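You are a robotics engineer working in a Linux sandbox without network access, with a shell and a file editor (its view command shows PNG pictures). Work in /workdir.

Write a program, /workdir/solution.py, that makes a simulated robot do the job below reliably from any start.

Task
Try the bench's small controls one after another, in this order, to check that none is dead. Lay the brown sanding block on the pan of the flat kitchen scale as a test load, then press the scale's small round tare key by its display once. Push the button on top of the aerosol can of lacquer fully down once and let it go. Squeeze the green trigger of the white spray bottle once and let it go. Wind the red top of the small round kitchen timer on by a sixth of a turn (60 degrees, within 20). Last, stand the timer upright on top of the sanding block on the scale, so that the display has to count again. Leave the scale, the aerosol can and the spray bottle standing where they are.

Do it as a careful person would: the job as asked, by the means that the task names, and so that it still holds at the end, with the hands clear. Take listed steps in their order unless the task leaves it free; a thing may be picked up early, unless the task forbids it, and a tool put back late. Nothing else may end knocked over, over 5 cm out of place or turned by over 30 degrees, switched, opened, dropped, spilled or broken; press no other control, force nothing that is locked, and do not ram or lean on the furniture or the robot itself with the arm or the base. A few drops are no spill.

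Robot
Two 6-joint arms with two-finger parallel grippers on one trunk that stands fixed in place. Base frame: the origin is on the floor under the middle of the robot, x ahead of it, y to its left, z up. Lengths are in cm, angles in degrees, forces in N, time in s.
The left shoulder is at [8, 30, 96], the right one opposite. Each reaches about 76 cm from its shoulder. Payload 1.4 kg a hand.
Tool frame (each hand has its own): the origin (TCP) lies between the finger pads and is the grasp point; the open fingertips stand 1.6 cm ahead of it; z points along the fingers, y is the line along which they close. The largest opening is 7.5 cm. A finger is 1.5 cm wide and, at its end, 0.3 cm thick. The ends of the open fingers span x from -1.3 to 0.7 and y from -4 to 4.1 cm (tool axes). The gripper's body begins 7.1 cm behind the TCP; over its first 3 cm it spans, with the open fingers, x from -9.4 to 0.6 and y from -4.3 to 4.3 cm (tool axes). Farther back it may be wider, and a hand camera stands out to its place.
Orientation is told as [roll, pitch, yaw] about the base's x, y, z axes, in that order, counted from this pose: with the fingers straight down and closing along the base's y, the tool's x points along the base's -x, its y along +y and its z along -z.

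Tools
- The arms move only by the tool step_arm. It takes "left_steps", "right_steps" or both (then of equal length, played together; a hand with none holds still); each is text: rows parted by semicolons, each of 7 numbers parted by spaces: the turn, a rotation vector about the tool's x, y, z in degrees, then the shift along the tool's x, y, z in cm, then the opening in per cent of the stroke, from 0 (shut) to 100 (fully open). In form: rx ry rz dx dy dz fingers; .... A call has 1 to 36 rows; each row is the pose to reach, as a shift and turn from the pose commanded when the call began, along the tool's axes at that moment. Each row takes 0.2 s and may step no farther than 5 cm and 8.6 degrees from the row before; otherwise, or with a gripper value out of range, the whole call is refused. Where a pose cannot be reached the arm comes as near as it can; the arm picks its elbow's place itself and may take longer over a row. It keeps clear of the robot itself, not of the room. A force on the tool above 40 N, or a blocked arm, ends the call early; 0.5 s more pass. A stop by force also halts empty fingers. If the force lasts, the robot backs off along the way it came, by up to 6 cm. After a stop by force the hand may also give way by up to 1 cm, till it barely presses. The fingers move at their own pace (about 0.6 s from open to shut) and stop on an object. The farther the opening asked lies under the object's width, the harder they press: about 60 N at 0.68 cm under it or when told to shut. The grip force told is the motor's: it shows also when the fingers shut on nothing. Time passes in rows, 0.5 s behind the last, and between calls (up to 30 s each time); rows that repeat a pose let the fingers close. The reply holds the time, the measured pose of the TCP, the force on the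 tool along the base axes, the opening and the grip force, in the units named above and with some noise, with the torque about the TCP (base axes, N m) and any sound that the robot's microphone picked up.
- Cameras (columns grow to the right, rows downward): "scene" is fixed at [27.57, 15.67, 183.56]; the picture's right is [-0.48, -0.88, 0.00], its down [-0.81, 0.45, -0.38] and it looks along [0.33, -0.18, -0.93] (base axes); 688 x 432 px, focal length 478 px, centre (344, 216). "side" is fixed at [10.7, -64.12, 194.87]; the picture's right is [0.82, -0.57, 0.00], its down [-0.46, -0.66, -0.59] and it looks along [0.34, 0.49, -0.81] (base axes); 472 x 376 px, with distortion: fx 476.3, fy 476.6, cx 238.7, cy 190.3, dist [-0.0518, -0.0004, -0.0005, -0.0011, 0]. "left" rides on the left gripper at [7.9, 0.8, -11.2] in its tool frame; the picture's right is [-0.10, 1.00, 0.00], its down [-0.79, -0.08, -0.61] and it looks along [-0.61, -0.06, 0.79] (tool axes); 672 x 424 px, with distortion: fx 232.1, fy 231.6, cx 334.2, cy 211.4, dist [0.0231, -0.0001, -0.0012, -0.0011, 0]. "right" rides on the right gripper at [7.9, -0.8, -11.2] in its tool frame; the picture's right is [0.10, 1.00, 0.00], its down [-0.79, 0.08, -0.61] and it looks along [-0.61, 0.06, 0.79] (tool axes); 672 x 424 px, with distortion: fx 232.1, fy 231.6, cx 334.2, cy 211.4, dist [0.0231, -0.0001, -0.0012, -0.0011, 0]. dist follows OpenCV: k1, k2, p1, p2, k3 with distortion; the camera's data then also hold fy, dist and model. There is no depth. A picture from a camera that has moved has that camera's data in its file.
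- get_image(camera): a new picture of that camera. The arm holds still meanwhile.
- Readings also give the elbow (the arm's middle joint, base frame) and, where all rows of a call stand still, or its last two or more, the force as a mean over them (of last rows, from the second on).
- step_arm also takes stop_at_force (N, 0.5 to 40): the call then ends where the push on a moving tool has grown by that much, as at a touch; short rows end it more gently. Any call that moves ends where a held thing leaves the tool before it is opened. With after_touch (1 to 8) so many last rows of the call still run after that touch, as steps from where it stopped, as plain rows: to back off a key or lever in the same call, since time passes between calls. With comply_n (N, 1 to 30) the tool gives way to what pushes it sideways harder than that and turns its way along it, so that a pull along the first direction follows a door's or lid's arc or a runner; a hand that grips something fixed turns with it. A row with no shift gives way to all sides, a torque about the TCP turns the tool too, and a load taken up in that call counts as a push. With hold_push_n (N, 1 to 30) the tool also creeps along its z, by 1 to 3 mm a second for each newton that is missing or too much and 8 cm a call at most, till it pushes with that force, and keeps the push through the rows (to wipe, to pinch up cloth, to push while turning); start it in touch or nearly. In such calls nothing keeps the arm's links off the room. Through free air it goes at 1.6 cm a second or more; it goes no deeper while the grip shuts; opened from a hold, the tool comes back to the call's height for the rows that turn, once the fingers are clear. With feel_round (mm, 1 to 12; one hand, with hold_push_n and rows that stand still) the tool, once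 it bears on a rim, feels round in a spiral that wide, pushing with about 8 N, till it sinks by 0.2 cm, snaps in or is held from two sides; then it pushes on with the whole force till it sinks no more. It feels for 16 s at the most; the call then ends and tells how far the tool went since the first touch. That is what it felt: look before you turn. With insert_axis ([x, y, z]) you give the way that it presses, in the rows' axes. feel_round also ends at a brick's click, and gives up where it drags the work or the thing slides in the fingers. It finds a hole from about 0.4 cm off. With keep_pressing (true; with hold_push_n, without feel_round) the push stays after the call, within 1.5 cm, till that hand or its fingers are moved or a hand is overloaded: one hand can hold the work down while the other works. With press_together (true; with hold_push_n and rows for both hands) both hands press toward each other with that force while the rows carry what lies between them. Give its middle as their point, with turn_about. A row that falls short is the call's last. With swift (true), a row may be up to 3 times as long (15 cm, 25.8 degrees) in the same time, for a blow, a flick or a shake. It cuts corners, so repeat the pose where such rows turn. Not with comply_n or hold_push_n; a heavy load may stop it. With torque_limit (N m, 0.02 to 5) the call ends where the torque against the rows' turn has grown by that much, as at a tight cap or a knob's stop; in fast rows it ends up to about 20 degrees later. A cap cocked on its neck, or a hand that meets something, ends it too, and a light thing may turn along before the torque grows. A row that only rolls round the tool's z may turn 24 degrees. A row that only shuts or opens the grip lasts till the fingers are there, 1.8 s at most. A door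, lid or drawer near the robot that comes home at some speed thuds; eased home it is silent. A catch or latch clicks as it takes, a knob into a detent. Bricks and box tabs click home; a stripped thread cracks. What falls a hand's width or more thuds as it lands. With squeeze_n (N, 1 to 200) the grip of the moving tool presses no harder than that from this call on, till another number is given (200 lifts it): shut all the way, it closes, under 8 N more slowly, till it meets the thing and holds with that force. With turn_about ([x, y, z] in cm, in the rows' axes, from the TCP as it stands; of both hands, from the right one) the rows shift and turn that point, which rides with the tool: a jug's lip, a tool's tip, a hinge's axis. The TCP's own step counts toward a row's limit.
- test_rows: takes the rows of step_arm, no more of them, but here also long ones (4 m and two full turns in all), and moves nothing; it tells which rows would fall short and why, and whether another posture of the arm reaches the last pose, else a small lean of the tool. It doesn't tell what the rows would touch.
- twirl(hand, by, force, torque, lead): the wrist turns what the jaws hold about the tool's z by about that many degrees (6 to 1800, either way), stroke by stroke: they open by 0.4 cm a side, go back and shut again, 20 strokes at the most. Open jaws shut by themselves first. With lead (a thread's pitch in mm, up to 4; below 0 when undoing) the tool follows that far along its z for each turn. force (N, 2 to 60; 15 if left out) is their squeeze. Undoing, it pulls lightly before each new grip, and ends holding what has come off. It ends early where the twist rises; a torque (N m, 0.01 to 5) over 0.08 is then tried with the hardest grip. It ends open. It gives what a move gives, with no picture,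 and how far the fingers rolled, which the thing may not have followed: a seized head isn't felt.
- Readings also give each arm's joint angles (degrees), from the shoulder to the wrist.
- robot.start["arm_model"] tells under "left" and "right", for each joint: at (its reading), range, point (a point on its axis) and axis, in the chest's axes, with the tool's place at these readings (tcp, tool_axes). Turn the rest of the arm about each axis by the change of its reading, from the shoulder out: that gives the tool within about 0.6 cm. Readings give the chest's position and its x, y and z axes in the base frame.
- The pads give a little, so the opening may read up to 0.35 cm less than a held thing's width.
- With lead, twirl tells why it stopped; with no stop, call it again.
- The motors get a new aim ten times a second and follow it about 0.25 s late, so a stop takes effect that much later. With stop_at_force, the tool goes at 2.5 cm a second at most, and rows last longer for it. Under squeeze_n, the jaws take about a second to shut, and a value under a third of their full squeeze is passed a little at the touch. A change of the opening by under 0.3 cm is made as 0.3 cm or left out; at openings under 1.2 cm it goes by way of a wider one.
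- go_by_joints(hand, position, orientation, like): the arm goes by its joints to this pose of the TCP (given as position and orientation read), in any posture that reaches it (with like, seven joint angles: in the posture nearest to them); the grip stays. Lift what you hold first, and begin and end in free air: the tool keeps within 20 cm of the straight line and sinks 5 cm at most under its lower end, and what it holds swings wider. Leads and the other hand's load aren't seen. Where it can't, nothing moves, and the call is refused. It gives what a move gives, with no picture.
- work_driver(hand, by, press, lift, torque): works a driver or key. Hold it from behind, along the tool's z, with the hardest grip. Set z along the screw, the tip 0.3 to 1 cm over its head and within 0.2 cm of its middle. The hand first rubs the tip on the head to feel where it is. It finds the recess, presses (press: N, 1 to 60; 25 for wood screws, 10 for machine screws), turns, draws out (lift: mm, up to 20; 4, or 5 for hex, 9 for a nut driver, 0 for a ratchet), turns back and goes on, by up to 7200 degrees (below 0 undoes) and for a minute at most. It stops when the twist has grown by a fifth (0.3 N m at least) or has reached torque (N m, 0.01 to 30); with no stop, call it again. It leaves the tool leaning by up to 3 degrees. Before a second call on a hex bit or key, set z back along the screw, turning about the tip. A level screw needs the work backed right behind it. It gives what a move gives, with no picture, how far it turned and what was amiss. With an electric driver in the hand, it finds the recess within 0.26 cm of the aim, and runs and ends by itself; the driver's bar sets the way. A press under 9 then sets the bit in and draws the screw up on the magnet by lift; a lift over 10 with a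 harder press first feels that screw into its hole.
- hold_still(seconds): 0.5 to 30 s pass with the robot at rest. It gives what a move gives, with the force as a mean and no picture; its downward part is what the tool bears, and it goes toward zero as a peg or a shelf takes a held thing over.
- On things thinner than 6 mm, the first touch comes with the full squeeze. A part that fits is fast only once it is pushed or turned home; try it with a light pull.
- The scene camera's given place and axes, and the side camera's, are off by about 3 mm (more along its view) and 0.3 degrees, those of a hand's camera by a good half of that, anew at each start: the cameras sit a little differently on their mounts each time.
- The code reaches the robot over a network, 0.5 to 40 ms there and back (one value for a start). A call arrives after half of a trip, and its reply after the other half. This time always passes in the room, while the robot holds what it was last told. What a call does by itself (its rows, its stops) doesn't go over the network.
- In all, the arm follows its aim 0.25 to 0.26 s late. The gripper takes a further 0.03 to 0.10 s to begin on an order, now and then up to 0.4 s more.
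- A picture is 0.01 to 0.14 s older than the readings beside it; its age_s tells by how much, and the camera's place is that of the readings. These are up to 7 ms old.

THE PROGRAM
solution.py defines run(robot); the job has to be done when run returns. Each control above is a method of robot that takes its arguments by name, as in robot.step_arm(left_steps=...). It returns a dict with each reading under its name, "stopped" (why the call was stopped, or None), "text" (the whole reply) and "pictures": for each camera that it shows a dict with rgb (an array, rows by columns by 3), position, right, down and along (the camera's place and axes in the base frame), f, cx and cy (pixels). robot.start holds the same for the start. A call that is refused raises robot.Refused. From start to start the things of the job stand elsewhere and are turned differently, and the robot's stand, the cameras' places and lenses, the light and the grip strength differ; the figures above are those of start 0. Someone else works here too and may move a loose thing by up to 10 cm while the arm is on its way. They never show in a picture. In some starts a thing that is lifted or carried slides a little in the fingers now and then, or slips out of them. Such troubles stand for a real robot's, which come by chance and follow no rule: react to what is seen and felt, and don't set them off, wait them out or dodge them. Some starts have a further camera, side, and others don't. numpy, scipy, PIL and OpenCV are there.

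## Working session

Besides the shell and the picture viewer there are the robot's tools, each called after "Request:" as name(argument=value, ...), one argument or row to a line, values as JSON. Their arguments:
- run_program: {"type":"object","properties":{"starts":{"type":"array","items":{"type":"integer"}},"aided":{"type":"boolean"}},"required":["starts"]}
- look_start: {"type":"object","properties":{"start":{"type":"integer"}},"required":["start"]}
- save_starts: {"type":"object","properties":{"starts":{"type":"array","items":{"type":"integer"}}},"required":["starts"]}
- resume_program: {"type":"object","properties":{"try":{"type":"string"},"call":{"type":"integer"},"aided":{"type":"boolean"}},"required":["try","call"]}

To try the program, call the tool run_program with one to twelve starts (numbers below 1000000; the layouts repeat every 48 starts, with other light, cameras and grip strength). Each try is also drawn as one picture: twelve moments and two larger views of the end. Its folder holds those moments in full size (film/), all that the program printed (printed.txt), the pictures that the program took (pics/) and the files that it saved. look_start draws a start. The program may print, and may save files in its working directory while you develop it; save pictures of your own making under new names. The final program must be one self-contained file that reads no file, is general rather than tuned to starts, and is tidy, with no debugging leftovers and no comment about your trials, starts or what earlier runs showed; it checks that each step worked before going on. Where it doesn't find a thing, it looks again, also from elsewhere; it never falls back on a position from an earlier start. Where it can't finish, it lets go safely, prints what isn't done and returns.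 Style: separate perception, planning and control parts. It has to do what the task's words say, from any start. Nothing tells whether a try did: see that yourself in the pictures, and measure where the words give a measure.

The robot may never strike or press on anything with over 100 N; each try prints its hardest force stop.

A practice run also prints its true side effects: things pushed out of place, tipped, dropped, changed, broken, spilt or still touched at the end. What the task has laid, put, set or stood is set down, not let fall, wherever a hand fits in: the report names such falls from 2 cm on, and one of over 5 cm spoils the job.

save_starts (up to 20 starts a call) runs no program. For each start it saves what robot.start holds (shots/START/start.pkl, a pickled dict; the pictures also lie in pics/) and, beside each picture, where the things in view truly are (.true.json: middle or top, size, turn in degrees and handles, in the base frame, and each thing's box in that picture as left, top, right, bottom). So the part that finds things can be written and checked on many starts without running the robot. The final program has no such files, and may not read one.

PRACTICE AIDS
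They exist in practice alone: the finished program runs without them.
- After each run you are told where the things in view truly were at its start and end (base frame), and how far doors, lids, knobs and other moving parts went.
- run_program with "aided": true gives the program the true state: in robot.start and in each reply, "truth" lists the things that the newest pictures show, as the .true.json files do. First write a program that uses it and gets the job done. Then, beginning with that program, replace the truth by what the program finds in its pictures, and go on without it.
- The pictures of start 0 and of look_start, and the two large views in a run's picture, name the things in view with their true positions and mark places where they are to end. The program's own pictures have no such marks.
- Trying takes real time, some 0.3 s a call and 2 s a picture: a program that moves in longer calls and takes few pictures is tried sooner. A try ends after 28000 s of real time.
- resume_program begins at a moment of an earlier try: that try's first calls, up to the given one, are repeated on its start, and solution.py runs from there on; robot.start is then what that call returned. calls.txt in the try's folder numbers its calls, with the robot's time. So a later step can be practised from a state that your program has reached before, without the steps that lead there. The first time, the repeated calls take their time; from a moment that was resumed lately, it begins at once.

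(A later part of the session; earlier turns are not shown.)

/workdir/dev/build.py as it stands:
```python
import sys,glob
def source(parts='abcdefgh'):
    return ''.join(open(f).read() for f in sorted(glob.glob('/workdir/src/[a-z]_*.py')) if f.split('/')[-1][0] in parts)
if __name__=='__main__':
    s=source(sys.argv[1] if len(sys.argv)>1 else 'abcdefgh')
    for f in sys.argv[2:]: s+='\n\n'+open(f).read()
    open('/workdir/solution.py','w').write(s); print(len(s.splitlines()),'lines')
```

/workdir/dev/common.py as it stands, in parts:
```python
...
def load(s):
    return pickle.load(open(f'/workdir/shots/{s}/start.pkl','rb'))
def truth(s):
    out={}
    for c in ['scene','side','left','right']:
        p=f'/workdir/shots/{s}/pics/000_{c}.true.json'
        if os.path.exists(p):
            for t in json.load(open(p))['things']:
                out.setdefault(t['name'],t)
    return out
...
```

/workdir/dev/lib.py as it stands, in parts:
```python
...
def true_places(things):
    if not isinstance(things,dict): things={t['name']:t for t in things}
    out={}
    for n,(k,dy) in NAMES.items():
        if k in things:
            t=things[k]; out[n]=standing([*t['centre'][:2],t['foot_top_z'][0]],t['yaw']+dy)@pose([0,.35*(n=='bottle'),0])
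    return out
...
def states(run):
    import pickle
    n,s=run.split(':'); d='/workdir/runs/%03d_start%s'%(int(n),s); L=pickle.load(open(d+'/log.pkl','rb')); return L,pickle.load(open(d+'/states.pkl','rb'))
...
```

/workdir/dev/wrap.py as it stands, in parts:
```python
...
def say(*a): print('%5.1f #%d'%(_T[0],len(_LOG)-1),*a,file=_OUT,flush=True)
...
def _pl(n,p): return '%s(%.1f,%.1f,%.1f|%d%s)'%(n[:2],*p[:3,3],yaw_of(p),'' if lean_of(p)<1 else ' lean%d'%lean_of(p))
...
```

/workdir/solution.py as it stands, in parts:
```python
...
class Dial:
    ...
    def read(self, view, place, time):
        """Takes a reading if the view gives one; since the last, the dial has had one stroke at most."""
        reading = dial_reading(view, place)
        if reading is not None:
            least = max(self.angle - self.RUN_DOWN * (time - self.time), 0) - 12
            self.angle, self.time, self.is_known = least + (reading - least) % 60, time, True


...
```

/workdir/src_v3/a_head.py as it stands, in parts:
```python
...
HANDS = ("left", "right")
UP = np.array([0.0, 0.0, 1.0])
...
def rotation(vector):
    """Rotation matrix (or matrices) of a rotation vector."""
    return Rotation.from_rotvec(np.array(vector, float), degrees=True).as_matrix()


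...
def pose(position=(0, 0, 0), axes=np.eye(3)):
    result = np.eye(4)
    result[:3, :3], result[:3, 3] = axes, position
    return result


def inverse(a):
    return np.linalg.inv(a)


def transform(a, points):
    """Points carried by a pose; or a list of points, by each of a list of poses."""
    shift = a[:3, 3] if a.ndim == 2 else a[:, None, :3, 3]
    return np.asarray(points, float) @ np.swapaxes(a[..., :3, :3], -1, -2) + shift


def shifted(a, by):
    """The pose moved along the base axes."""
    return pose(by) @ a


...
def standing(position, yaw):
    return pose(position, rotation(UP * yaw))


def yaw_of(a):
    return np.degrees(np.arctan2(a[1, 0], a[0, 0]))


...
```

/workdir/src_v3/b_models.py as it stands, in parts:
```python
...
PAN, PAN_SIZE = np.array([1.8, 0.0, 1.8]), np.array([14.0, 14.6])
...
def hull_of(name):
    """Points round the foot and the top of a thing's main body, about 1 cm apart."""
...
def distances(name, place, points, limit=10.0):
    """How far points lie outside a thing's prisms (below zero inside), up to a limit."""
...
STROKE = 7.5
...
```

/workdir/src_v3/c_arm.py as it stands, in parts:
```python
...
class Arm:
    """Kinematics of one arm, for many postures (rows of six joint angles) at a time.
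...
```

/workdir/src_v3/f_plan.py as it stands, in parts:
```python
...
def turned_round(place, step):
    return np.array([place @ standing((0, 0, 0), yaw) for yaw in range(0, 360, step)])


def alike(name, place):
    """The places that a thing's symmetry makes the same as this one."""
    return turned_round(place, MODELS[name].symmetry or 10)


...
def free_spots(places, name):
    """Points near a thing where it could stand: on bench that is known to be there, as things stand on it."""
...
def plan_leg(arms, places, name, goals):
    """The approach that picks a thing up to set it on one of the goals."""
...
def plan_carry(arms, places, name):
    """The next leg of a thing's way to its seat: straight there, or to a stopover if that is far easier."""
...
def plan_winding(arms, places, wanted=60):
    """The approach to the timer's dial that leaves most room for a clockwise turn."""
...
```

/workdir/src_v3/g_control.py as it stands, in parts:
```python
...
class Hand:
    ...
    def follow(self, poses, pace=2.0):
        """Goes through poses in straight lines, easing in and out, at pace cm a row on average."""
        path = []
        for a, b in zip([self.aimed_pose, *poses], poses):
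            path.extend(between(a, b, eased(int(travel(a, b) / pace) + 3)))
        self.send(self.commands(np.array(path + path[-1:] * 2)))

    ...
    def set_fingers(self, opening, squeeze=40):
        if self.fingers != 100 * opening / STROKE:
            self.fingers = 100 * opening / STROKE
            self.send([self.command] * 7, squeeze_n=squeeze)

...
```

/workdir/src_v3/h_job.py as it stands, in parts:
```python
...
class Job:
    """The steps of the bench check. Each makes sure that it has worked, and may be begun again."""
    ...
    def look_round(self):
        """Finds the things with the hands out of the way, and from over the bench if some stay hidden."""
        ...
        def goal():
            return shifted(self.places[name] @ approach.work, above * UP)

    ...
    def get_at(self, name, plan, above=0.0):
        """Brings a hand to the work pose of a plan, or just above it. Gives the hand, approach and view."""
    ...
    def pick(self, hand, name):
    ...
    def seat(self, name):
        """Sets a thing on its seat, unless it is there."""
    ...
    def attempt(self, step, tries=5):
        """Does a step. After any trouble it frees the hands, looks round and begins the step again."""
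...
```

```bash
cd /workdir/dev; cat > t42.py <<'E'
from lib import *
L,S=states('34:61')
A=Arm(L[0][2],'right'); print(A.limits.T)
for i in list(range(56,70))+list(range(74,92)):
    n,k,o=L[i]
    if n=='step_arm': print(i,o['right_joint angles'],o['right_position'],o['right_ft_force'],o['right_ft_torque'],[ (t['centre'],t['yaw'],t['tilt']) for t in o['truth'] if t['name']=='spray bottle'],k['right_steps'].split(';')[-1])
for s in S:
    if 55<=s['i']<=90: print(s['i'],s['hands']['right']['offsets'])
E
python3 t42.py | cut -c1-230
```

```text
[[-148.  -88.    2.  -88.    2. -118.]
 [ 173.  118.  175.   88.  178.  118.]]
56 [-6.7, -39.7, 0.0, 166.0, -33.2, 84.8, -2.1] [38.09, -32.41, 100.95] [-1.9, -1.0, -1.6] [-0.01, 0.02, 0.02] [([45.0, -31.3, 93.5], 90.0, 0)] 1.843 -1.337 0.561 -1.214 0.147 0.578 100.000
57 [-5.2, -18.1, 0.0, 157.1, -45.6, 86.3, -2.1] [44.0, -32.56, 100.73] [-4.2, -1.5, -1.9] [-0.03, -0.16, 0.05] [([45.0, -31.2, 93.5], 90.0, 0)] -0.005 -0.009 0.076 -0.140 0.111 6.065 100.000
59 [-5.1, -18.2, 0.0, 156.9, -45.1, 86.3, -1.8] [44.05, -32.48, 100.76] [-0.2, -0.8, -2.3] [-0.04, -0.11, 0.04] [([45.0, -31.2, 93.5], 90.0, 0)] -0.710 -1.486 0.428 -0.960 0.228 0.011 100.000
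60 [-5.5, -18.3, 0.0, 156.8, -45.0, 85.7, -1.7] [44.04, -32.53, 100.77] [1.3, 0.2, -4.0] [-0.16, -0.15, -0.05] [([45.0, -31.2, 93.5], 89.0, 0)] -0.076 -1.064 0.148 -0.558 -0.087 0.071 100.000
61 [-5.2, -18.3, 0.0, 156.8, -44.9, 86.0, -1.7] [44.05, -32.44, 100.78] [1.1, -0.7, -3.3] [-0.17, -0.11, 0.02] [([45.0, -31.2, 93.5], 89.0, 0)] 0.446 -0.194 0.114 -0.139 -0.002 0.023 100.000
62 [-5.1, -18.3, 0.0, 156.8, -44.9, 86.1, -1.7] [44.05, -32.42, 100.79] [1.9, -0.1, -5.5] [-0.11, -0.14, 0.02] [([45.0, -31.2, 93.5], 89.0, 0)] -0.357 -0.197 0.024 -0.137 0.104 0.014 100.000
64 [-4.4, -18.3, 0.0, 156.7, -44.8, 87.7, -1.4] [44.08, -32.39, 100.8] [0.0, -1.5, -4.4] [-0.18, -0.21, 0.02] [([45.0, -31.2, 93.5], 89.0, 0)] 1.412 -0.450 0.470 -0.293 -0.016 0.047 100.000
65 [-4.4, -18.6, 0.0, 156.7, -44.4, 87.7, -1.4] [44.02, -32.39, 100.8] [0.8, -1.5, -5.6] [-0.15, -0.16, 0.12] [([45.0, -31.2, 93.5], 89.0, 0)] -0.037 -0.206 -0.002 -0.133 0.100 -0.022 100.000
66 [-4.1, -18.2, 0.0, 156.8, -44.9, 88.4, -1.2] [44.1, -32.37, 100.74] [-3.1, -0.8, -0.9] [-0.1, -0.09, 0.04] [([45.1, -31.2, 93.5], 88.0, 0)] 0.038 1.576 0.046 1.012 0.044 0.175 100.000
67 [-4.4, -18.2, 0.0, 156.6, -44.7, 88.1, -1.2] [44.12, -32.51, 100.79] [-0.3, 0.1, -5.2] [-0.13, -0.18, -0.02] [([45.1, -31.2, 93.5], 88.0, 0)] -0.123 -0.984 -0.033 -0.651 -0.204 -0.067 100.000
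69 [-5.2, -40.0, 0.0, 165.7, -33.7, 87.0, -1.3] [38.2, -32.15, 101.52] [3.6, 2.7, -0.2] [-0.02, -0.05, -0.04] [([45.0, -31.2, 93.5], 88.0, 0)] -0.078 3.148 -0.699 1.926 -0.126 -6.776 100.000
74 [-2.7, -18.1, 0.0, 157.4, -46.1, 91.6, -1.4] [43.97, -32.33, 100.7] [-3.4, 0.8, -1.6] [-0.02, -0.11, -0.04] [([45.1, -31.2, 93.5], 88.0, 0)] -0.378 -0.150 0.012 -0.269 0.078 6.162 100.000
75 [-2.6, -18.5, 0.0, 156.9, -44.7, 91.6, -1.3] [44.01, -32.26, 100.77] [0.3, 0.6, -4.9] [-0.03, -0.11, 0.02] [([45.1, -31.2, 93.5], 88.0, 0)] 0.178 -0.750 0.490 -0.687 0.091 -0.089 100.000
76 [-2.4, -18.5, 0.0, 157.3, -45.4, 91.7, -1.3] [43.94, -32.16, 100.73] [0.9, -0.4, 0.7] [-0.01, 0.14, 0.04] [([45.0, -31.1, 93.5], 88.0, 0)] -0.020 0.212 -0.012 0.576 0.061 -0.328 100.000
77 [-2.5, -18.5, 0.0, 157.3, -45.5, 91.6, -1.3] [43.95, -32.21, 100.75] [-0.3, 1.0, -1.4] [-0.08, -0.08, 0.01] [([45.0, -31.1, 93.5], 88.0, 0)] 0.019 -1.014 0.036 -0.693 -0.005 0.244 100.000
78 [-2.4, -18.5, 0.0, 157.2, -45.3, 91.6, -1.3] [43.97, -32.2, 100.76] [0.0, -0.1, -3.4] [-0.09, -0.18, -0.02] [([45.0, -31.1, 93.5], 88.0, 0)] 0.140 -0.251 0.009 -0.199 -0.040 0.080 100.000
80 [-2.6, -18.5, 0.0, 157.1, -45.1, 91.6, -1.4] [43.97, -32.29, 100.77] [-1.5, 1.0, -1.5] [-0.05, -0.06, -0.01] [([45.1, -31.1, 93.5], 88.0, 0)] -0.455 -0.652 0.197 -0.429 -0.175 0.163 100.000
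81 [-3.1, -18.5, 0.0, 156.9, -44.7, 90.6, -1.2] [44.02, -32.3, 100.76] [-2.3, 1.5, -2.0] [-0.14, -0.07, -0.03] [([45.1, -31.1, 93.5], 87.0, 0)] -0.239 -0.342 0.278 -0.266 -0.026 0.109 100.000
82 [-2.8, -18.4, 0.0, 156.8, -44.6, 91.1, -1.2] [44.05, -32.23, 100.76] [-3.2, 0.4, -3.1] [-0.15, -0.15, 0.08] [([45.1, -31.2, 93.5], 87.0, 0)] 0.366 -0.135 0.081 -0.111 0.107 0.041 100.000
83 [-3.0, -18.4, 0.0, 156.7, -44.4, 90.9, -1.2] [44.03, -32.36, 100.77] [-3.1, 1.1, -3.1] [-0.1, -0.02, 0.0] [([45.1, -31.2, 93.5], 87.0, 0)] 0.241 -0.089 0.075 -0.057 -0.157 -0.009 100.000
85 [-3.3, -17.9, 0.0, 156.6, -45.0, 90.2, -1.2] [44.2, -32.39, 100.76] [-4.2, 1.4, -1.9] [-0.09, -0.08, -0.01] [([45.2, -31.2, 93.5], 87.0, 1)] -0.206 0.986 0.242 0.643 -0.061 0.209 100.000
86 [-3.4, -18.0, 0.0, 156.3, -44.6, 90.4, -1.2] [44.22, -32.51, 100.83] [0.6, 0.9, -4.2] [-0.12, -0.13, 0.07] [([45.2, -31.2, 93.5], 87.0, 1)] 0.638 -0.838 0.060 -0.539 -0.184 -0.104 100.000
87 [-3.2, -18.1, 0.0, 157.1, -45.9, 90.7, -1.1] [44.07, -32.44, 100.78] [2.4, -0.1, -0.5] [-0.12, 0.09, 0.06] [([45.1, -31.2, 93.5], 87.0, 0)] 0.051 1.435 -0.037 1.138 0.067 -0.523 100.000
88 [-3.3, -18.1, 0.0, 157.1, -45.7, 90.8, -1.0] [44.06, -32.53, 100.79] [-0.7, 0.3, -2.5] [-0.13, -0.12, 0.07] [([45.1, -31.2, 93.5], 87.0, 0)] 0.242 -0.719 0.023 -0.567 -0.157 0.229 100.000
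90 [-3.4, -18.1, 0.0, 157.0, -45.5, 90.3, 0.2] [44.08, -32.34, 100.76] [0.7, 1.0, -0.2] [0.03, -0.13, -0.01] [([45.0, -31.5, 93.5], 87.0, 0)] 0.000 0.000 -0.000 0.000 -0.000 0.000 0.000
91 [-3.5, -18.2, 0.0, 156.9, -45.4, 91.3, -0.3] [44.05, -32.73, 100.83] [0.7, 0.8, -3.7] [-0.09, -0.15, -0.05] [([44.9, -31.1, 93.5], 81.0, 0)] 0.000 0.000 -0.000 0.000 -0.000 0.000 100.000
55 [-0.01  0.19  0.18  1.62 -0.28  1.63]
58 [ 0.02  0.17  0.44  1.58 -0.68  1.65]
63 [-0.03  0.25  0.57  1.67 -0.65  1.15]
68 [-0.07  0.2   0.66  1.88 -0.83  0.83]
71 [-0.    0.19  0.73  1.9  -1.09  0.74]
79 [-0.06  0.06  0.35  1.81 -0.89  1.35]
84 [-0.02  0.15  0.54  2.05 -0.82  1.14]
89 [ 0.05  0.17  0.53  2.01 -0.82  0.94]
```

```bash
cd /workdir/dev; cat > t43.py <<'E'
import glob,pickle
print([ (d.split('/')[-2]) for d in sorted(glob.glob('/workdir/shots/*/start.pkl')) if 'side' not in pickle.load(open(d,'rb'))['pictures']])
print([ (d.split('/')[-2]) for d in sorted(glob.glob('/workdir/runs/0[23]*/log.pkl')) if 'side' not in pickle.load(open(d,'rb'))[0][2]['pictures']])
E
python3 t43.py; ls ../shots | wc -l; cat common.py | head -30; cat t33.py
```

```text
[]
[]
60
import pickle, json, numpy as np, cv2, os
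def load(s):
    return pickle.load(open(f'/workdir/shots/{s}/start.pkl','rb'))
def truth(s):
    out={}
    for c in ['scene','side','left','right']:
        p=f'/workdir/shots/{s}/pics/000_{c}.true.json'
        if os.path.exists(p):
            for t in json.load(open(p))['things']:
                out.setdefault(t['name'],t)
    return out
def save(name,rgb): cv2.imwrite('/workdir/out/'+name, np.ascontiguousarray(rgb[...,::-1]))
def grid(ims,cols):
    h=max(i.shape[0] for i in ims); w=max(i.shape[1] for i in ims)
    rows=(len(ims)+cols-1)//cols
    o=np.zeros((rows*h,cols*w,3),np.uint8)
    for k,i in enumerate(ims):
        o[k//cols*h:k//cols*h+i.shape[0],k%cols*w:k%cols*w+i.shape[1]]=i
    return o
def proj(p,P):
    P=np.atleast_2d(np.asarray(P,float))-p['position']
    x=P@p['right']/(P@p['along']); y=P@p['down']/(P@p['along'])
    if 'dist' in p:
        k1,k2,p1,p2,k3=p['dist']; r2=x*x+y*y; g=1+k1*r2+k2*r2**2+k3*r2**3
        x,y=x*g+2*p1*x*y+p2*(r2+2*x*x), y*g+p1*(r2+2*y*y)+2*p2*x*y
    return np.stack([p['f']*x+p['cx'],p.get('fy',p['f'])*y+p['cy']],-1)
def crop(p,P,half_cm,size=330):
    uv=proj(p,P)[0]; d=(np.asarray(P)-p['position'])@p['along']; h=half_cm*p['f']/d
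    s=size/(2*h)
    M=np.array([[s,0,size/2-s*uv[0]],[0,s,size/2-s*uv[1]]])
import sys,glob,pickle,numpy as np
for d in sorted(sum((glob.glob('/workdir/runs/%03d_start*'%int(a)) for a in sys.argv[1:]),[])):
    L=pickle.load(open(d+'/log.pkl','rb')); prev={}; hands={}; near={}
    for i,(n,k,o) in enumerate(L):
        if not o: continue
        for h in('left','right'):
            if h+'_position' in o: hands[h]=np.array(o[h+'_position'])
        for t in o.get('truth',[]):
            if t['name'] not in('sanding block','kitchen timer','rubber stamp','spray bottle','lacquer spray can','kitchen scale'): continue
            c=np.array(t['centre']); dist=min(np.linalg.norm(c-p) for p in hands.values())
            if t['name'] in prev:
                c0,y0,d0,i0=prev[t['name']]
                if np.linalg.norm(c-c0)>1.0 and (d0>9 or t['name'] not in('sanding block','kitchen timer')): print(d[-11:],i0,i,t['name'],c0,y0,'->',c,t['yaw'],'hand dist %.0f %.0f'%(d0,dist))
            prev[t['name']]=c,t['yaw'],dist,i
```

```bash
cd /workdir/dev; python3 t33.py 24 25 26 30 31 34
```

```text
024_start20 61 62 kitchen timer [60.2 17.6 81.7] 34.0 -> [55.7 20.5 81.7] 36.0 hand dist 11 7
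/024_start3 72 73 kitchen timer [63.6  9.6 81.7] -100.0 -> [72.4  9.5 81.7] -98.0 hand dist 10 9
025_start10 63 64 kitchen timer [62.9 13.7 81.7] 178.0 -> [65.7 18.9 81.7] -177.0 hand dist 12 9
025_start15 86 87 kitchen timer [60.7 27.2 81.7] 56.0 -> [64.8 19.5 81.7] 74.0 hand dist 12 10
025_start21 35 36 sanding block [42.9 14.3 81.5] -89.0 -> [46.3 16.5 81.5] -88.0 hand dist 10 6
030_start31 16 17 sanding block [43.8 14.4 81.5] 18.0 -> [49.  13.7 81.5] 17.0 hand dist 36 9
030_start35 106 107 sanding block [51.8 -4.9 83.3] -90.0 -> [46.9 -9.8 83.3] -57.0 hand dist 21 9
030_start36 57 58 kitchen timer [56.5 22.7 81.7] -26.0 -> [58.8 14.4 81.7] -23.0 hand dist 39 13
```

View /workdir/runs/034_start60/film.png

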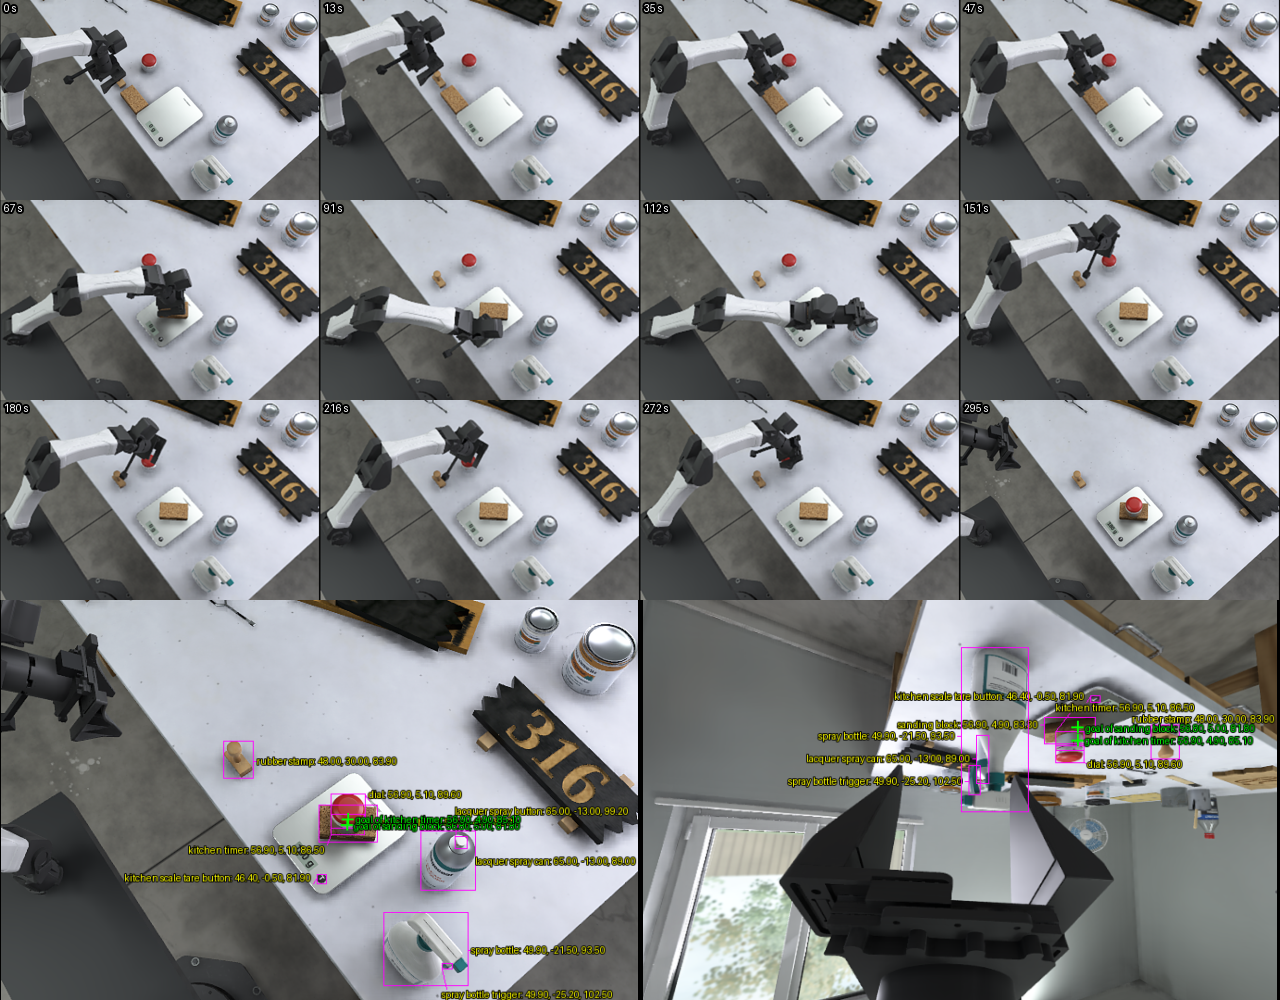

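```bash
cd /workdir/dev; cat > t44.py <<'E'
from lib import *
import time
from multiprocessing import Pool
def free(P,name,p,gap=.5):
    h=transform(p,hull_of(name)); return all(distances(o,at,h).min()>gap for o,at in P.items() if o!=name)
def one(s):
    st=load(s); arms={h:Arm(st,h) for h in HANDS}; P0=true_places(truth(s)); rnd=np.random.default_rng(s); out=[]; n={'block':0,'timer':0}
    front=P0['scale'][0,3]-18
    for name in ['block']*4+['timer']*5:
        P=dict(P0)
        if name=='timer':
            a=plan_leg(arms,P,'block',turned_round(P['scale']@pose(PAN),10)); P['block']=a.goal
        for _ in range(100):
            ang=rnd.uniform(0,6.283); r=rnd.uniform(4,10)
            p=standing(P[name][:3,3]+[r*np.cos(ang),r*np.sin(ang),0],yaw_of(P[name])+rnd.uniform(-35,35))
            if free(P,name,p) and transform(p,hull_of(name))[:,0].min()>front: break
        else: continue
        P[name]=p; n[name]+=1; msg='%d %s (%.0f,%.0f,%d) r%.0f'%(s,name,*p[:2,3],yaw_of(p),np.hypot(p[0,3]-8,p[1,3]-30))
        try:
            t=''
            if name=='timer': t='wind'; w=plan_winding(arms,P)
            t='carry'; a=plan_carry(arms,P,name)
            if a.rating<1 or (name=='timer' and w.turn<15): out.append(msg+' weak %.1f %s'%(a.rating,w.turn if name=='timer' else ''))
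        except Failure as e: out.append(msg+' FAIL '+str(e))
    return out,n
if __name__=='__main__':
    N={'block':0,'timer':0}
    for o,n in Pool(2).imap(one,range(48)):
        for l in o: print(l,flush=True)
        for k in n: N[k]+=n[k]
    print(N)
E
export OMP_NUM_THREADS=1; time python3 t44.py; python3 - <<'E'
import sys; sys.path.insert(0,'/workdir/dev')
from common import *
t=truth(0); print({k:(v['centre'],v.get('size')) for k,v in t.items()})
E
```

```text
0 block (66,17,46) r60 FAIL no hand can carry the block
1 timer (79,26,-41) r72 FAIL no hand can turn the timer
1 timer (78,30,-53) r70 weak 0.8 25
7 block (60,21,-92) r53 FAIL no hand can carry the block
7 timer (75,13,32) r70 weak 0.8 25
7 timer (77,18,-18) r70 weak 0.8 25
12 block (56,24,-76) r48 FAIL no hand can carry the block
12 block (55,26,-76) r47 weak 0.9 
14 block (51,18,-69) r44 FAIL no hand can carry the block
19 timer (77,18,9) r70 weak 0.8 30
23 timer (80,26,85) r72 FAIL no hand can turn the timer
27 timer (77,27,32) r69 weak 0.8 30
34 timer (79,19,2) r72 FAIL no hand can turn the timer
37 block (59,12,132) r55 FAIL no hand can carry the block
42 timer (76,19,158) r69 weak 0.9 15
42 timer (81,10,175) r75 FAIL no hand can turn the timer
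45 timer (78,5,80) r74 FAIL no hand can turn the timer
45 timer (77,6,75) r73 FAIL no hand can turn the timer
47 block (56,15,-102) r50 weak 0.3 
47 timer (80,16,19) r73 FAIL no hand can turn the timer
{'block': 188, 'timer': 240}
real	2m21.543s
user	4m12.090s
sys	0m6.627s
Traceback (most recent call last):
  File "<stdin>", line 3, in <module>
KeyError: 'centre'
```

```bash
cd /workdir; cat > dev/lie.py <<'E'
def _run(robot):
    job=Job(robot); rnd=np.random.default_rng(int(abs(robot.start['left_position'][0]*1000+robot.start['right_position'][0]*7777)))
    job.attempt(job.find_things); job.attempt(job.lay_block)
    others={k:v for k,v in job.places.items() if k!='timer'}
    spots=[p for p in free_spots(job.places,'timer') if all(distances(o,at,p[None]+UP)[0]>7 for o,at in others.items())]
    p=min(spots,key=lambda p:np.hypot(p[0]-8,p[1]-30))
    best=None
    for yaw in rnd.permutation(np.arange(0,360,20)):
        for tip in(-62,):
            g=standing(p,yaw)@pose([0,0,0],rotation([0,tip,0])); g=shifted(g,UP*(80.6-transform(g,hull_of('timer'))[:,2].min()))
            r=plan_leg(job.arms,job.places,'timer',alike('timer',g)).rating
            if best is None or r>best[0]: best=r,g
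        if best[0]>.5: break
    g=best[1]
    try:
        hand,ap,_=job.get_at('timer',lambda a,P:plan_leg(a,P,'timer',alike('timer',g)))
        job.pick(hand,'timer'); W=ap.goal@inverse(hand.load.place); hand.follow([shifted(hand.aimed_pose,3*UP),shifted(W,3*UP),W],pace=1)
        hand.set_fingers(STROKE); job.free(hand)
        try: job.look_round()
        except Failure as e: say('LOOK',e)
        t=_TRUTH['kitchen timer']; m='DROP true %s|%d,%d  seen %s'%(t['centre'],t['yaw'],t['tilt'],_pl('timer',job.places['timer']@pose([0,0,1.7]))); say(m); print(m)
        job.attempt(lambda:job.seat('timer'))
    except Failure as e: print('FAILED',e)
E
python3 dev/build.py abcdefgh dev/wrap.py dev/lie.py
```

```text
1827 lines
```

Request:
run_program(
  starts=[61,63,64],
  aided=true,
)

```text
start 61: the program ran to its end; ended at 166 s after 75 calls; force stops 0; side effects: none; picture: runs/036_start61/film.png
truly, at the start (base frame, cm): sanding block middle [45.8, 10.2, 81.5], turned -172.0 degrees; kitchen scale pan top [51.8, -5.0, 81.8], turned -90.0 degrees; kitchen scale tare button middle [41.4, -10.5, 81.9], slid to -0.0 (shut 0.0, open 0.2); lacquer spray button middle [60.0, -23.0, 99.2], slid to -0.0 (shut 0.0, open 0.3); spray bottle trigger middle [45.0, -34.9, 102.5], turned to -0.0 degrees (shut 0.0, open 20.0); dial middle [58.4, 26.0, 84.8], turned to 0.0 degrees (shut 0.0, open 355.0); kitchen timer middle [58.4, 26.0, 81.7], turned -75.0 degrees; rubber stamp middle [43.0, 20.0, 83.9], turned -90.0 degrees; spray bottle middle [45.0, -31.3, 93.5], turned 90.0 degrees; middle table drawer middle [56.1, 45.0, 70.1], slid to 0.0 (shut 0.0, open 32.0); kitchen scale middle [50.0, -5.0, 80.9], turned -90.0 degrees; lacquer spray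 can middle [60.0, -23.0, 89.0], turned -90.0 degrees; right table drawer middle [56.1, -5.5, 70.1], slid to 0.0 (shut 0.0, open 32.0); paint can key middle [65.0, 54.8, 80.3], turned -78.0 degrees
truly, at the end (base frame, cm): sanding block middle [52.3, -5.0, 83.3], turned 180.0 degrees; kitchen scale pan top [51.8, -5.0, 81.8], turned -90.0 degrees; kitchen scale tare button middle [41.4, -10.5, 81.9], slid to -0.0 (shut 0.0, open 0.2); lacquer spray button middle [60.0, -23.0, 99.2], slid to -0.0 (shut 0.0, open 0.3); spray bottle trigger middle [45.0, -34.9, 102.5], turned to -0.0 degrees (shut 0.0, open 20.0); dial middle [52.4, -4.6, 89.6], turned to 1.0 degrees (shut 0.0, open 355.0); kitchen timer middle [52.4, -4.6, 86.5], turned -94.0 degrees; kitchen scale middle [50.0, -5.0, 80.9], turned -90.0 degrees; lacquer spray can middle [60.0, -23.0, 89.0], turned -90.0 degrees; right table drawer middle [56.1, -5.5, 70.1], slid to 0.0 (shut 0.0, open 32.0); spray bottle middle [45.0, -31.3, 93.5], turned 90.0 degrees; rubber stamp middle [43.0, 20.0, 83.9], turned -90.0 degrees; drying batten middle [95.0, -8.0, 80.9], turned -88.0 degrees
truly, parts that move: kitchen scale tare button slides from 0 (shut) to 2 (open) mm: -0 at the start, -0 to -0 on the way, -0 at the end; lacquer spray button slides from 0 (shut) to 3 (open) mm: -0 at the start, -0 to -0 on the way, -0 at the end; spray bottle trigger turns from 0 (shut) to 20 (open) degrees: -0 at the start, -0 to -0 on the way, -0 at the end; dial turns from 0 (shut) to 355 (open) degrees: 0 at the start, 0 to 2 on the way, 1 at the end; middle table drawer slides from 0 (shut) to 320 (open) mm: 0 at the start, 0 to 0 on the way, 0 at the end; right table drawer slides from 0 (shut) to 320 (open) mm: 0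 at the start, 0 to 0 on the way, 0 at the end
DROP true [53.2, 19.8, 83.1]|167,90  seen ti(53.4,20.1,83.2|76 lean90)

start 63: the program ran to its end; ended at 145 s after 70 calls; force stops 0; side effects: none; picture: runs/036_start63/film.png
truly, at the start (base frame, cm): sanding block middle [46.2, 20.0, 81.5], turned 176.0 degrees; kitchen scale pan top [51.8, 5.0, 81.8], turned -90.0 degrees; kitchen scale tare button middle [41.4, -0.5, 81.9], slid to -0.0 (shut 0.0, open 0.2); lacquer spray button middle [60.0, -13.0, 99.2], slid to -0.0 (shut 0.0, open 0.3); spray bottle trigger middle [45.0, -24.9, 102.5], turned to -0.0 degrees (shut 0.0, open 20.0); dial middle [60.7, 27.2, 84.8], turned to 0.0 degrees (shut 0.0, open 355.0); kitchen timer middle [60.7, 27.2, 81.7], turned 56.0 degrees; rubber stamp middle [43.0, 30.0, 83.9], turned -90.0 degrees; spray bottle middle [45.0, -21.3, 93.5], turned 90.0 degrees; lacquer spray can middle [60.0, -13.0, 89.0], turned -90.0 degrees; kitchen scale middle [50.0, 5.0, 80.9], turned -90.0 degrees; right table drawer middle [56.1, 4.5, 70.1], slid to 0.0 (shut 0.0, open 32.0); middle table drawer middle [56.1, 55.0, 70.1], slid to 0.0 (shut 0.0, open 32.0)
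truly, at the end (base frame, cm): sanding block middle [52.0, 4.8, 83.3], turned 170.0 degrees; kitchen scale pan top [51.8, 5.0, 81.8], turned -90.0 degrees; kitchen scale tare button middle [41.4, -0.5, 81.9], slid to -0.0 (shut 0.0, open 0.2); lacquer spray button middle [60.0, -13.0, 99.2], slid to -0.0 (shut 0.0, open 0.3); spray bottle trigger middle [45.0, -24.9, 102.5], turned to -0.0 degrees (shut 0.0, open 20.0); dial middle [52.0, 4.7, 89.6], turned to 0.0 degrees (shut 0.0, open 355.0); kitchen timer middle [52.0, 4.7, 86.5], turned 72.0 degrees; kitchen scale middle [50.0, 5.0, 80.9], turned -90.0 degrees; lacquer spray can middle [60.0, -13.0, 89.0], turned -90.0 degrees; right table drawer middle [56.1, 4.5, 70.1], slid to 0.0 (shut 0.0, open 32.0); spray bottle middle [45.0, -21.3, 93.5], turned 90.0 degrees; rubber stamp middle [43.0, 30.0, 83.9], turned -90.0 degrees
truly, parts that move: kitchen scale tare button slides from 0 (shut) to 2 (open) mm: -0 at the start, -0 to -0 on the way, -0 at the end; lacquer spray button slides from 0 (shut) to 3 (open) mm: -0 at the start, -0 to -0 on the way, -0 at the end; spray bottle trigger turns from 0 (shut) to 20 (open) degrees: -0 at the start, -0 to -0 on the way, -0 at the end; dial turns from 0 (shut) to 355 (open) degrees: 0 at the start, 0 to 0 on the way, 0 at the end; right table drawer slides from 0 (shut) to 320 (open) mm: 0 at the start, 0 to 0 on the way, 0 at the end; middle table drawer slides from 0 (shut) to 320 (open) mm: 0 at the start, 0 to 0 on the way, 0 at the end
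DROP true [49.1, 20.9, 81.7]|72,0  seen ti(49.5,21.3,81.7|0)

start 64: the program ran to its end; ended at 144 s after 71 calls; force stops 0; side effects: timer tipped; picture: runs/036_start64/film.png
truly, at the start (base frame, cm): sanding block middle [38.6, 10.9, 81.5], turned 19.0 degrees; kitchen scale pan top [51.8, -5.0, 81.8], turned -90.0 degrees; kitchen scale tare button middle [41.4, -10.5, 81.9], slid to -0.0 (shut 0.0, open 0.2); lacquer spray button middle [60.0, -23.0, 99.2], slid to -0.0 (shut 0.0, open 0.3); spray bottle trigger middle [45.0, -34.9, 102.5], turned to -0.0 degrees (shut 0.0, open 20.0); dial middle [58.0, 15.8, 84.8], turned to 0.0 degrees (shut 0.0, open 355.0); kitchen timer middle [58.0, 15.8, 81.7], turned -49.0 degrees; rubber stamp middle [43.0, 20.0, 83.9], turned -90.0 degrees; spray bottle middle [45.0, -31.3, 93.5], turned 90.0 degrees; kitchen scale middle [50.0, -5.0, 80.9], turned -90.0 degrees; middle table drawer middle [56.1, 45.0, 70.1], slid to 0.0 (shut 0.0, open 32.0); lacquer spray can middle [60.0, -23.0, 89.0], turned -90.0 degrees; right table drawer middle [56.1, -5.5, 70.1], slid to 0.0 (shut 0.0, open 32.0); paint can key middle [65.0, 54.8, 80.3], turned -78.0 degrees
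truly, at the end (base frame, cm): sanding block middle [52.1, -4.6, 83.3], turned 21.0 degrees; kitchen scale pan top [51.8, -5.0, 81.8], turned -90.0 degrees; kitchen scale tare button middle [41.4, -10.5, 81.9], slid to -0.0 (shut 0.0, open 0.2); lacquer spray button middle [60.0, -23.0, 99.2], slid to -0.0 (shut 0.0, open 0.3); spray bottle trigger middle [45.0, -34.9, 102.5], turned to -0.0 degrees (shut 0.0, open 20.0); dial middle [60.5, 16.2, 83.1], turned to 0.3 degrees (shut 0.0, open 355.0); kitchen timer middle [57.9, 14.7, 83.1], turned 119.0 degrees; spray bottle middle [45.0, -31.3, 93.5], turned 90.0 degrees; rubber stamp middle [43.0, 20.0, 83.9], turned -90.0 degrees; lacquer spray can middle [60.0, -23.0, 89.0], turned -90.0 degrees; kitchen scale middle [50.0, -5.0, 80.9], turned -90.0 degrees
truly, parts that move: kitchen scale tare button slides from 0 (shut) to 2 (open) mm: -0 at the start, -0 to -0 on the way, -0 at the end; lacquer spray button slides from 0 (shut) to 3 (open) mm: -0 at the start, -0 to -0 on the way, -0 at the end; spray bottle trigger turns from 0 (shut) to 20 (open) degrees: -0 at the start, -0 to -0 on the way, -0 at the end; dial turns from 0 (shut) to 355 (open) degrees: 0 at the start, 0 to 0.3 on the way, 0.3 at the end; middle table drawer slides from 0 (shut) to 320 (open) mm: 0 at the start, 0 to 0 on the way, 0 at the end; right table drawer slides from 0 (shut) to 320 (open) mm: 0 at the start, 0 to 0 on the way, 0 at the end
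DROP true [57.9, 14.7, 83.1]|119,90  seen ti(58.2,14.6,83.2|-157 lean90)
FAILED no hand can carry the timer
```

```bash
cd /workdir; python3 dev/build.py; awk 'length>120{print FILENAME": "FNR": "length}' solution.py; python3 - <<'E'
import ast,re,collections
s=open('/workdir/solution.py').read(); t=ast.parse(s)
used=collections.Counter()
for n in ast.walk(t):
    if isinstance(n,ast.Name) and isinstance(n.ctx,ast.Load): used[n.id]+=1
    if isinstance(n,ast.Attribute) and isinstance(n.ctx,ast.Load): used[n.attr]+=1
for n in ast.walk(t):
    names=[]
    if isinstance(n,(ast.FunctionDef,ast.ClassDef)): names=[n.name]
    elif isinstance(n,ast.Name) and isinstance(n.ctx,ast.Store): names=[n.id]
    elif isinstance(n,ast.Attribute) and isinstance(n.ctx,ast.Store): names=[n.attr]
    elif isinstance(n,(ast.Import,ast.ImportFrom)): names=[a.asname or a.name for a in n.names]
    for x in names:
        if not used[x] and x not in('_','__init__'): print('unused',x,n.lineno)
for f in ast.walk(t):
    if isinstance(f,ast.FunctionDef):
        loads={n.id for n in ast.walk(f) if isinstance(n,ast.Name) and isinstance(n.ctx,ast.Load)}
        for a in f.args.args:
            if a.arg not in loads and a.arg!='self': print('arg',f.name,a.arg)
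        for n in ast.walk(f):
            if isinstance(n,ast.Name) and isinstance(n.ctx,ast.Store) and n.id not in loads and n.id!='_': print('local',f.name,n.id)
print([ (i+1) for i,l in enumerate(s.splitlines()) if l.startswith('# ====') and s.splitlines()[i-1]=='' and s.splitlines()[i-2]!=''])
E
cat > dev/noside.py <<'E'
_run3=run
def run(robot):
    class R:
        start=dict(robot.start,pictures={k:v for k,v in robot.start['pictures'].items() if k!='side'})
        def __getattr__(s,n): return getattr(robot,n)
    _run3(R())
E
python3 dev/build.py abcdefgh dev/wrap.py dev/noside.py
```

```text
1720 lines
unused run 1705
unused __post_init__ 189
unused PAN_SIZE 196
[461]
1810 lines
```

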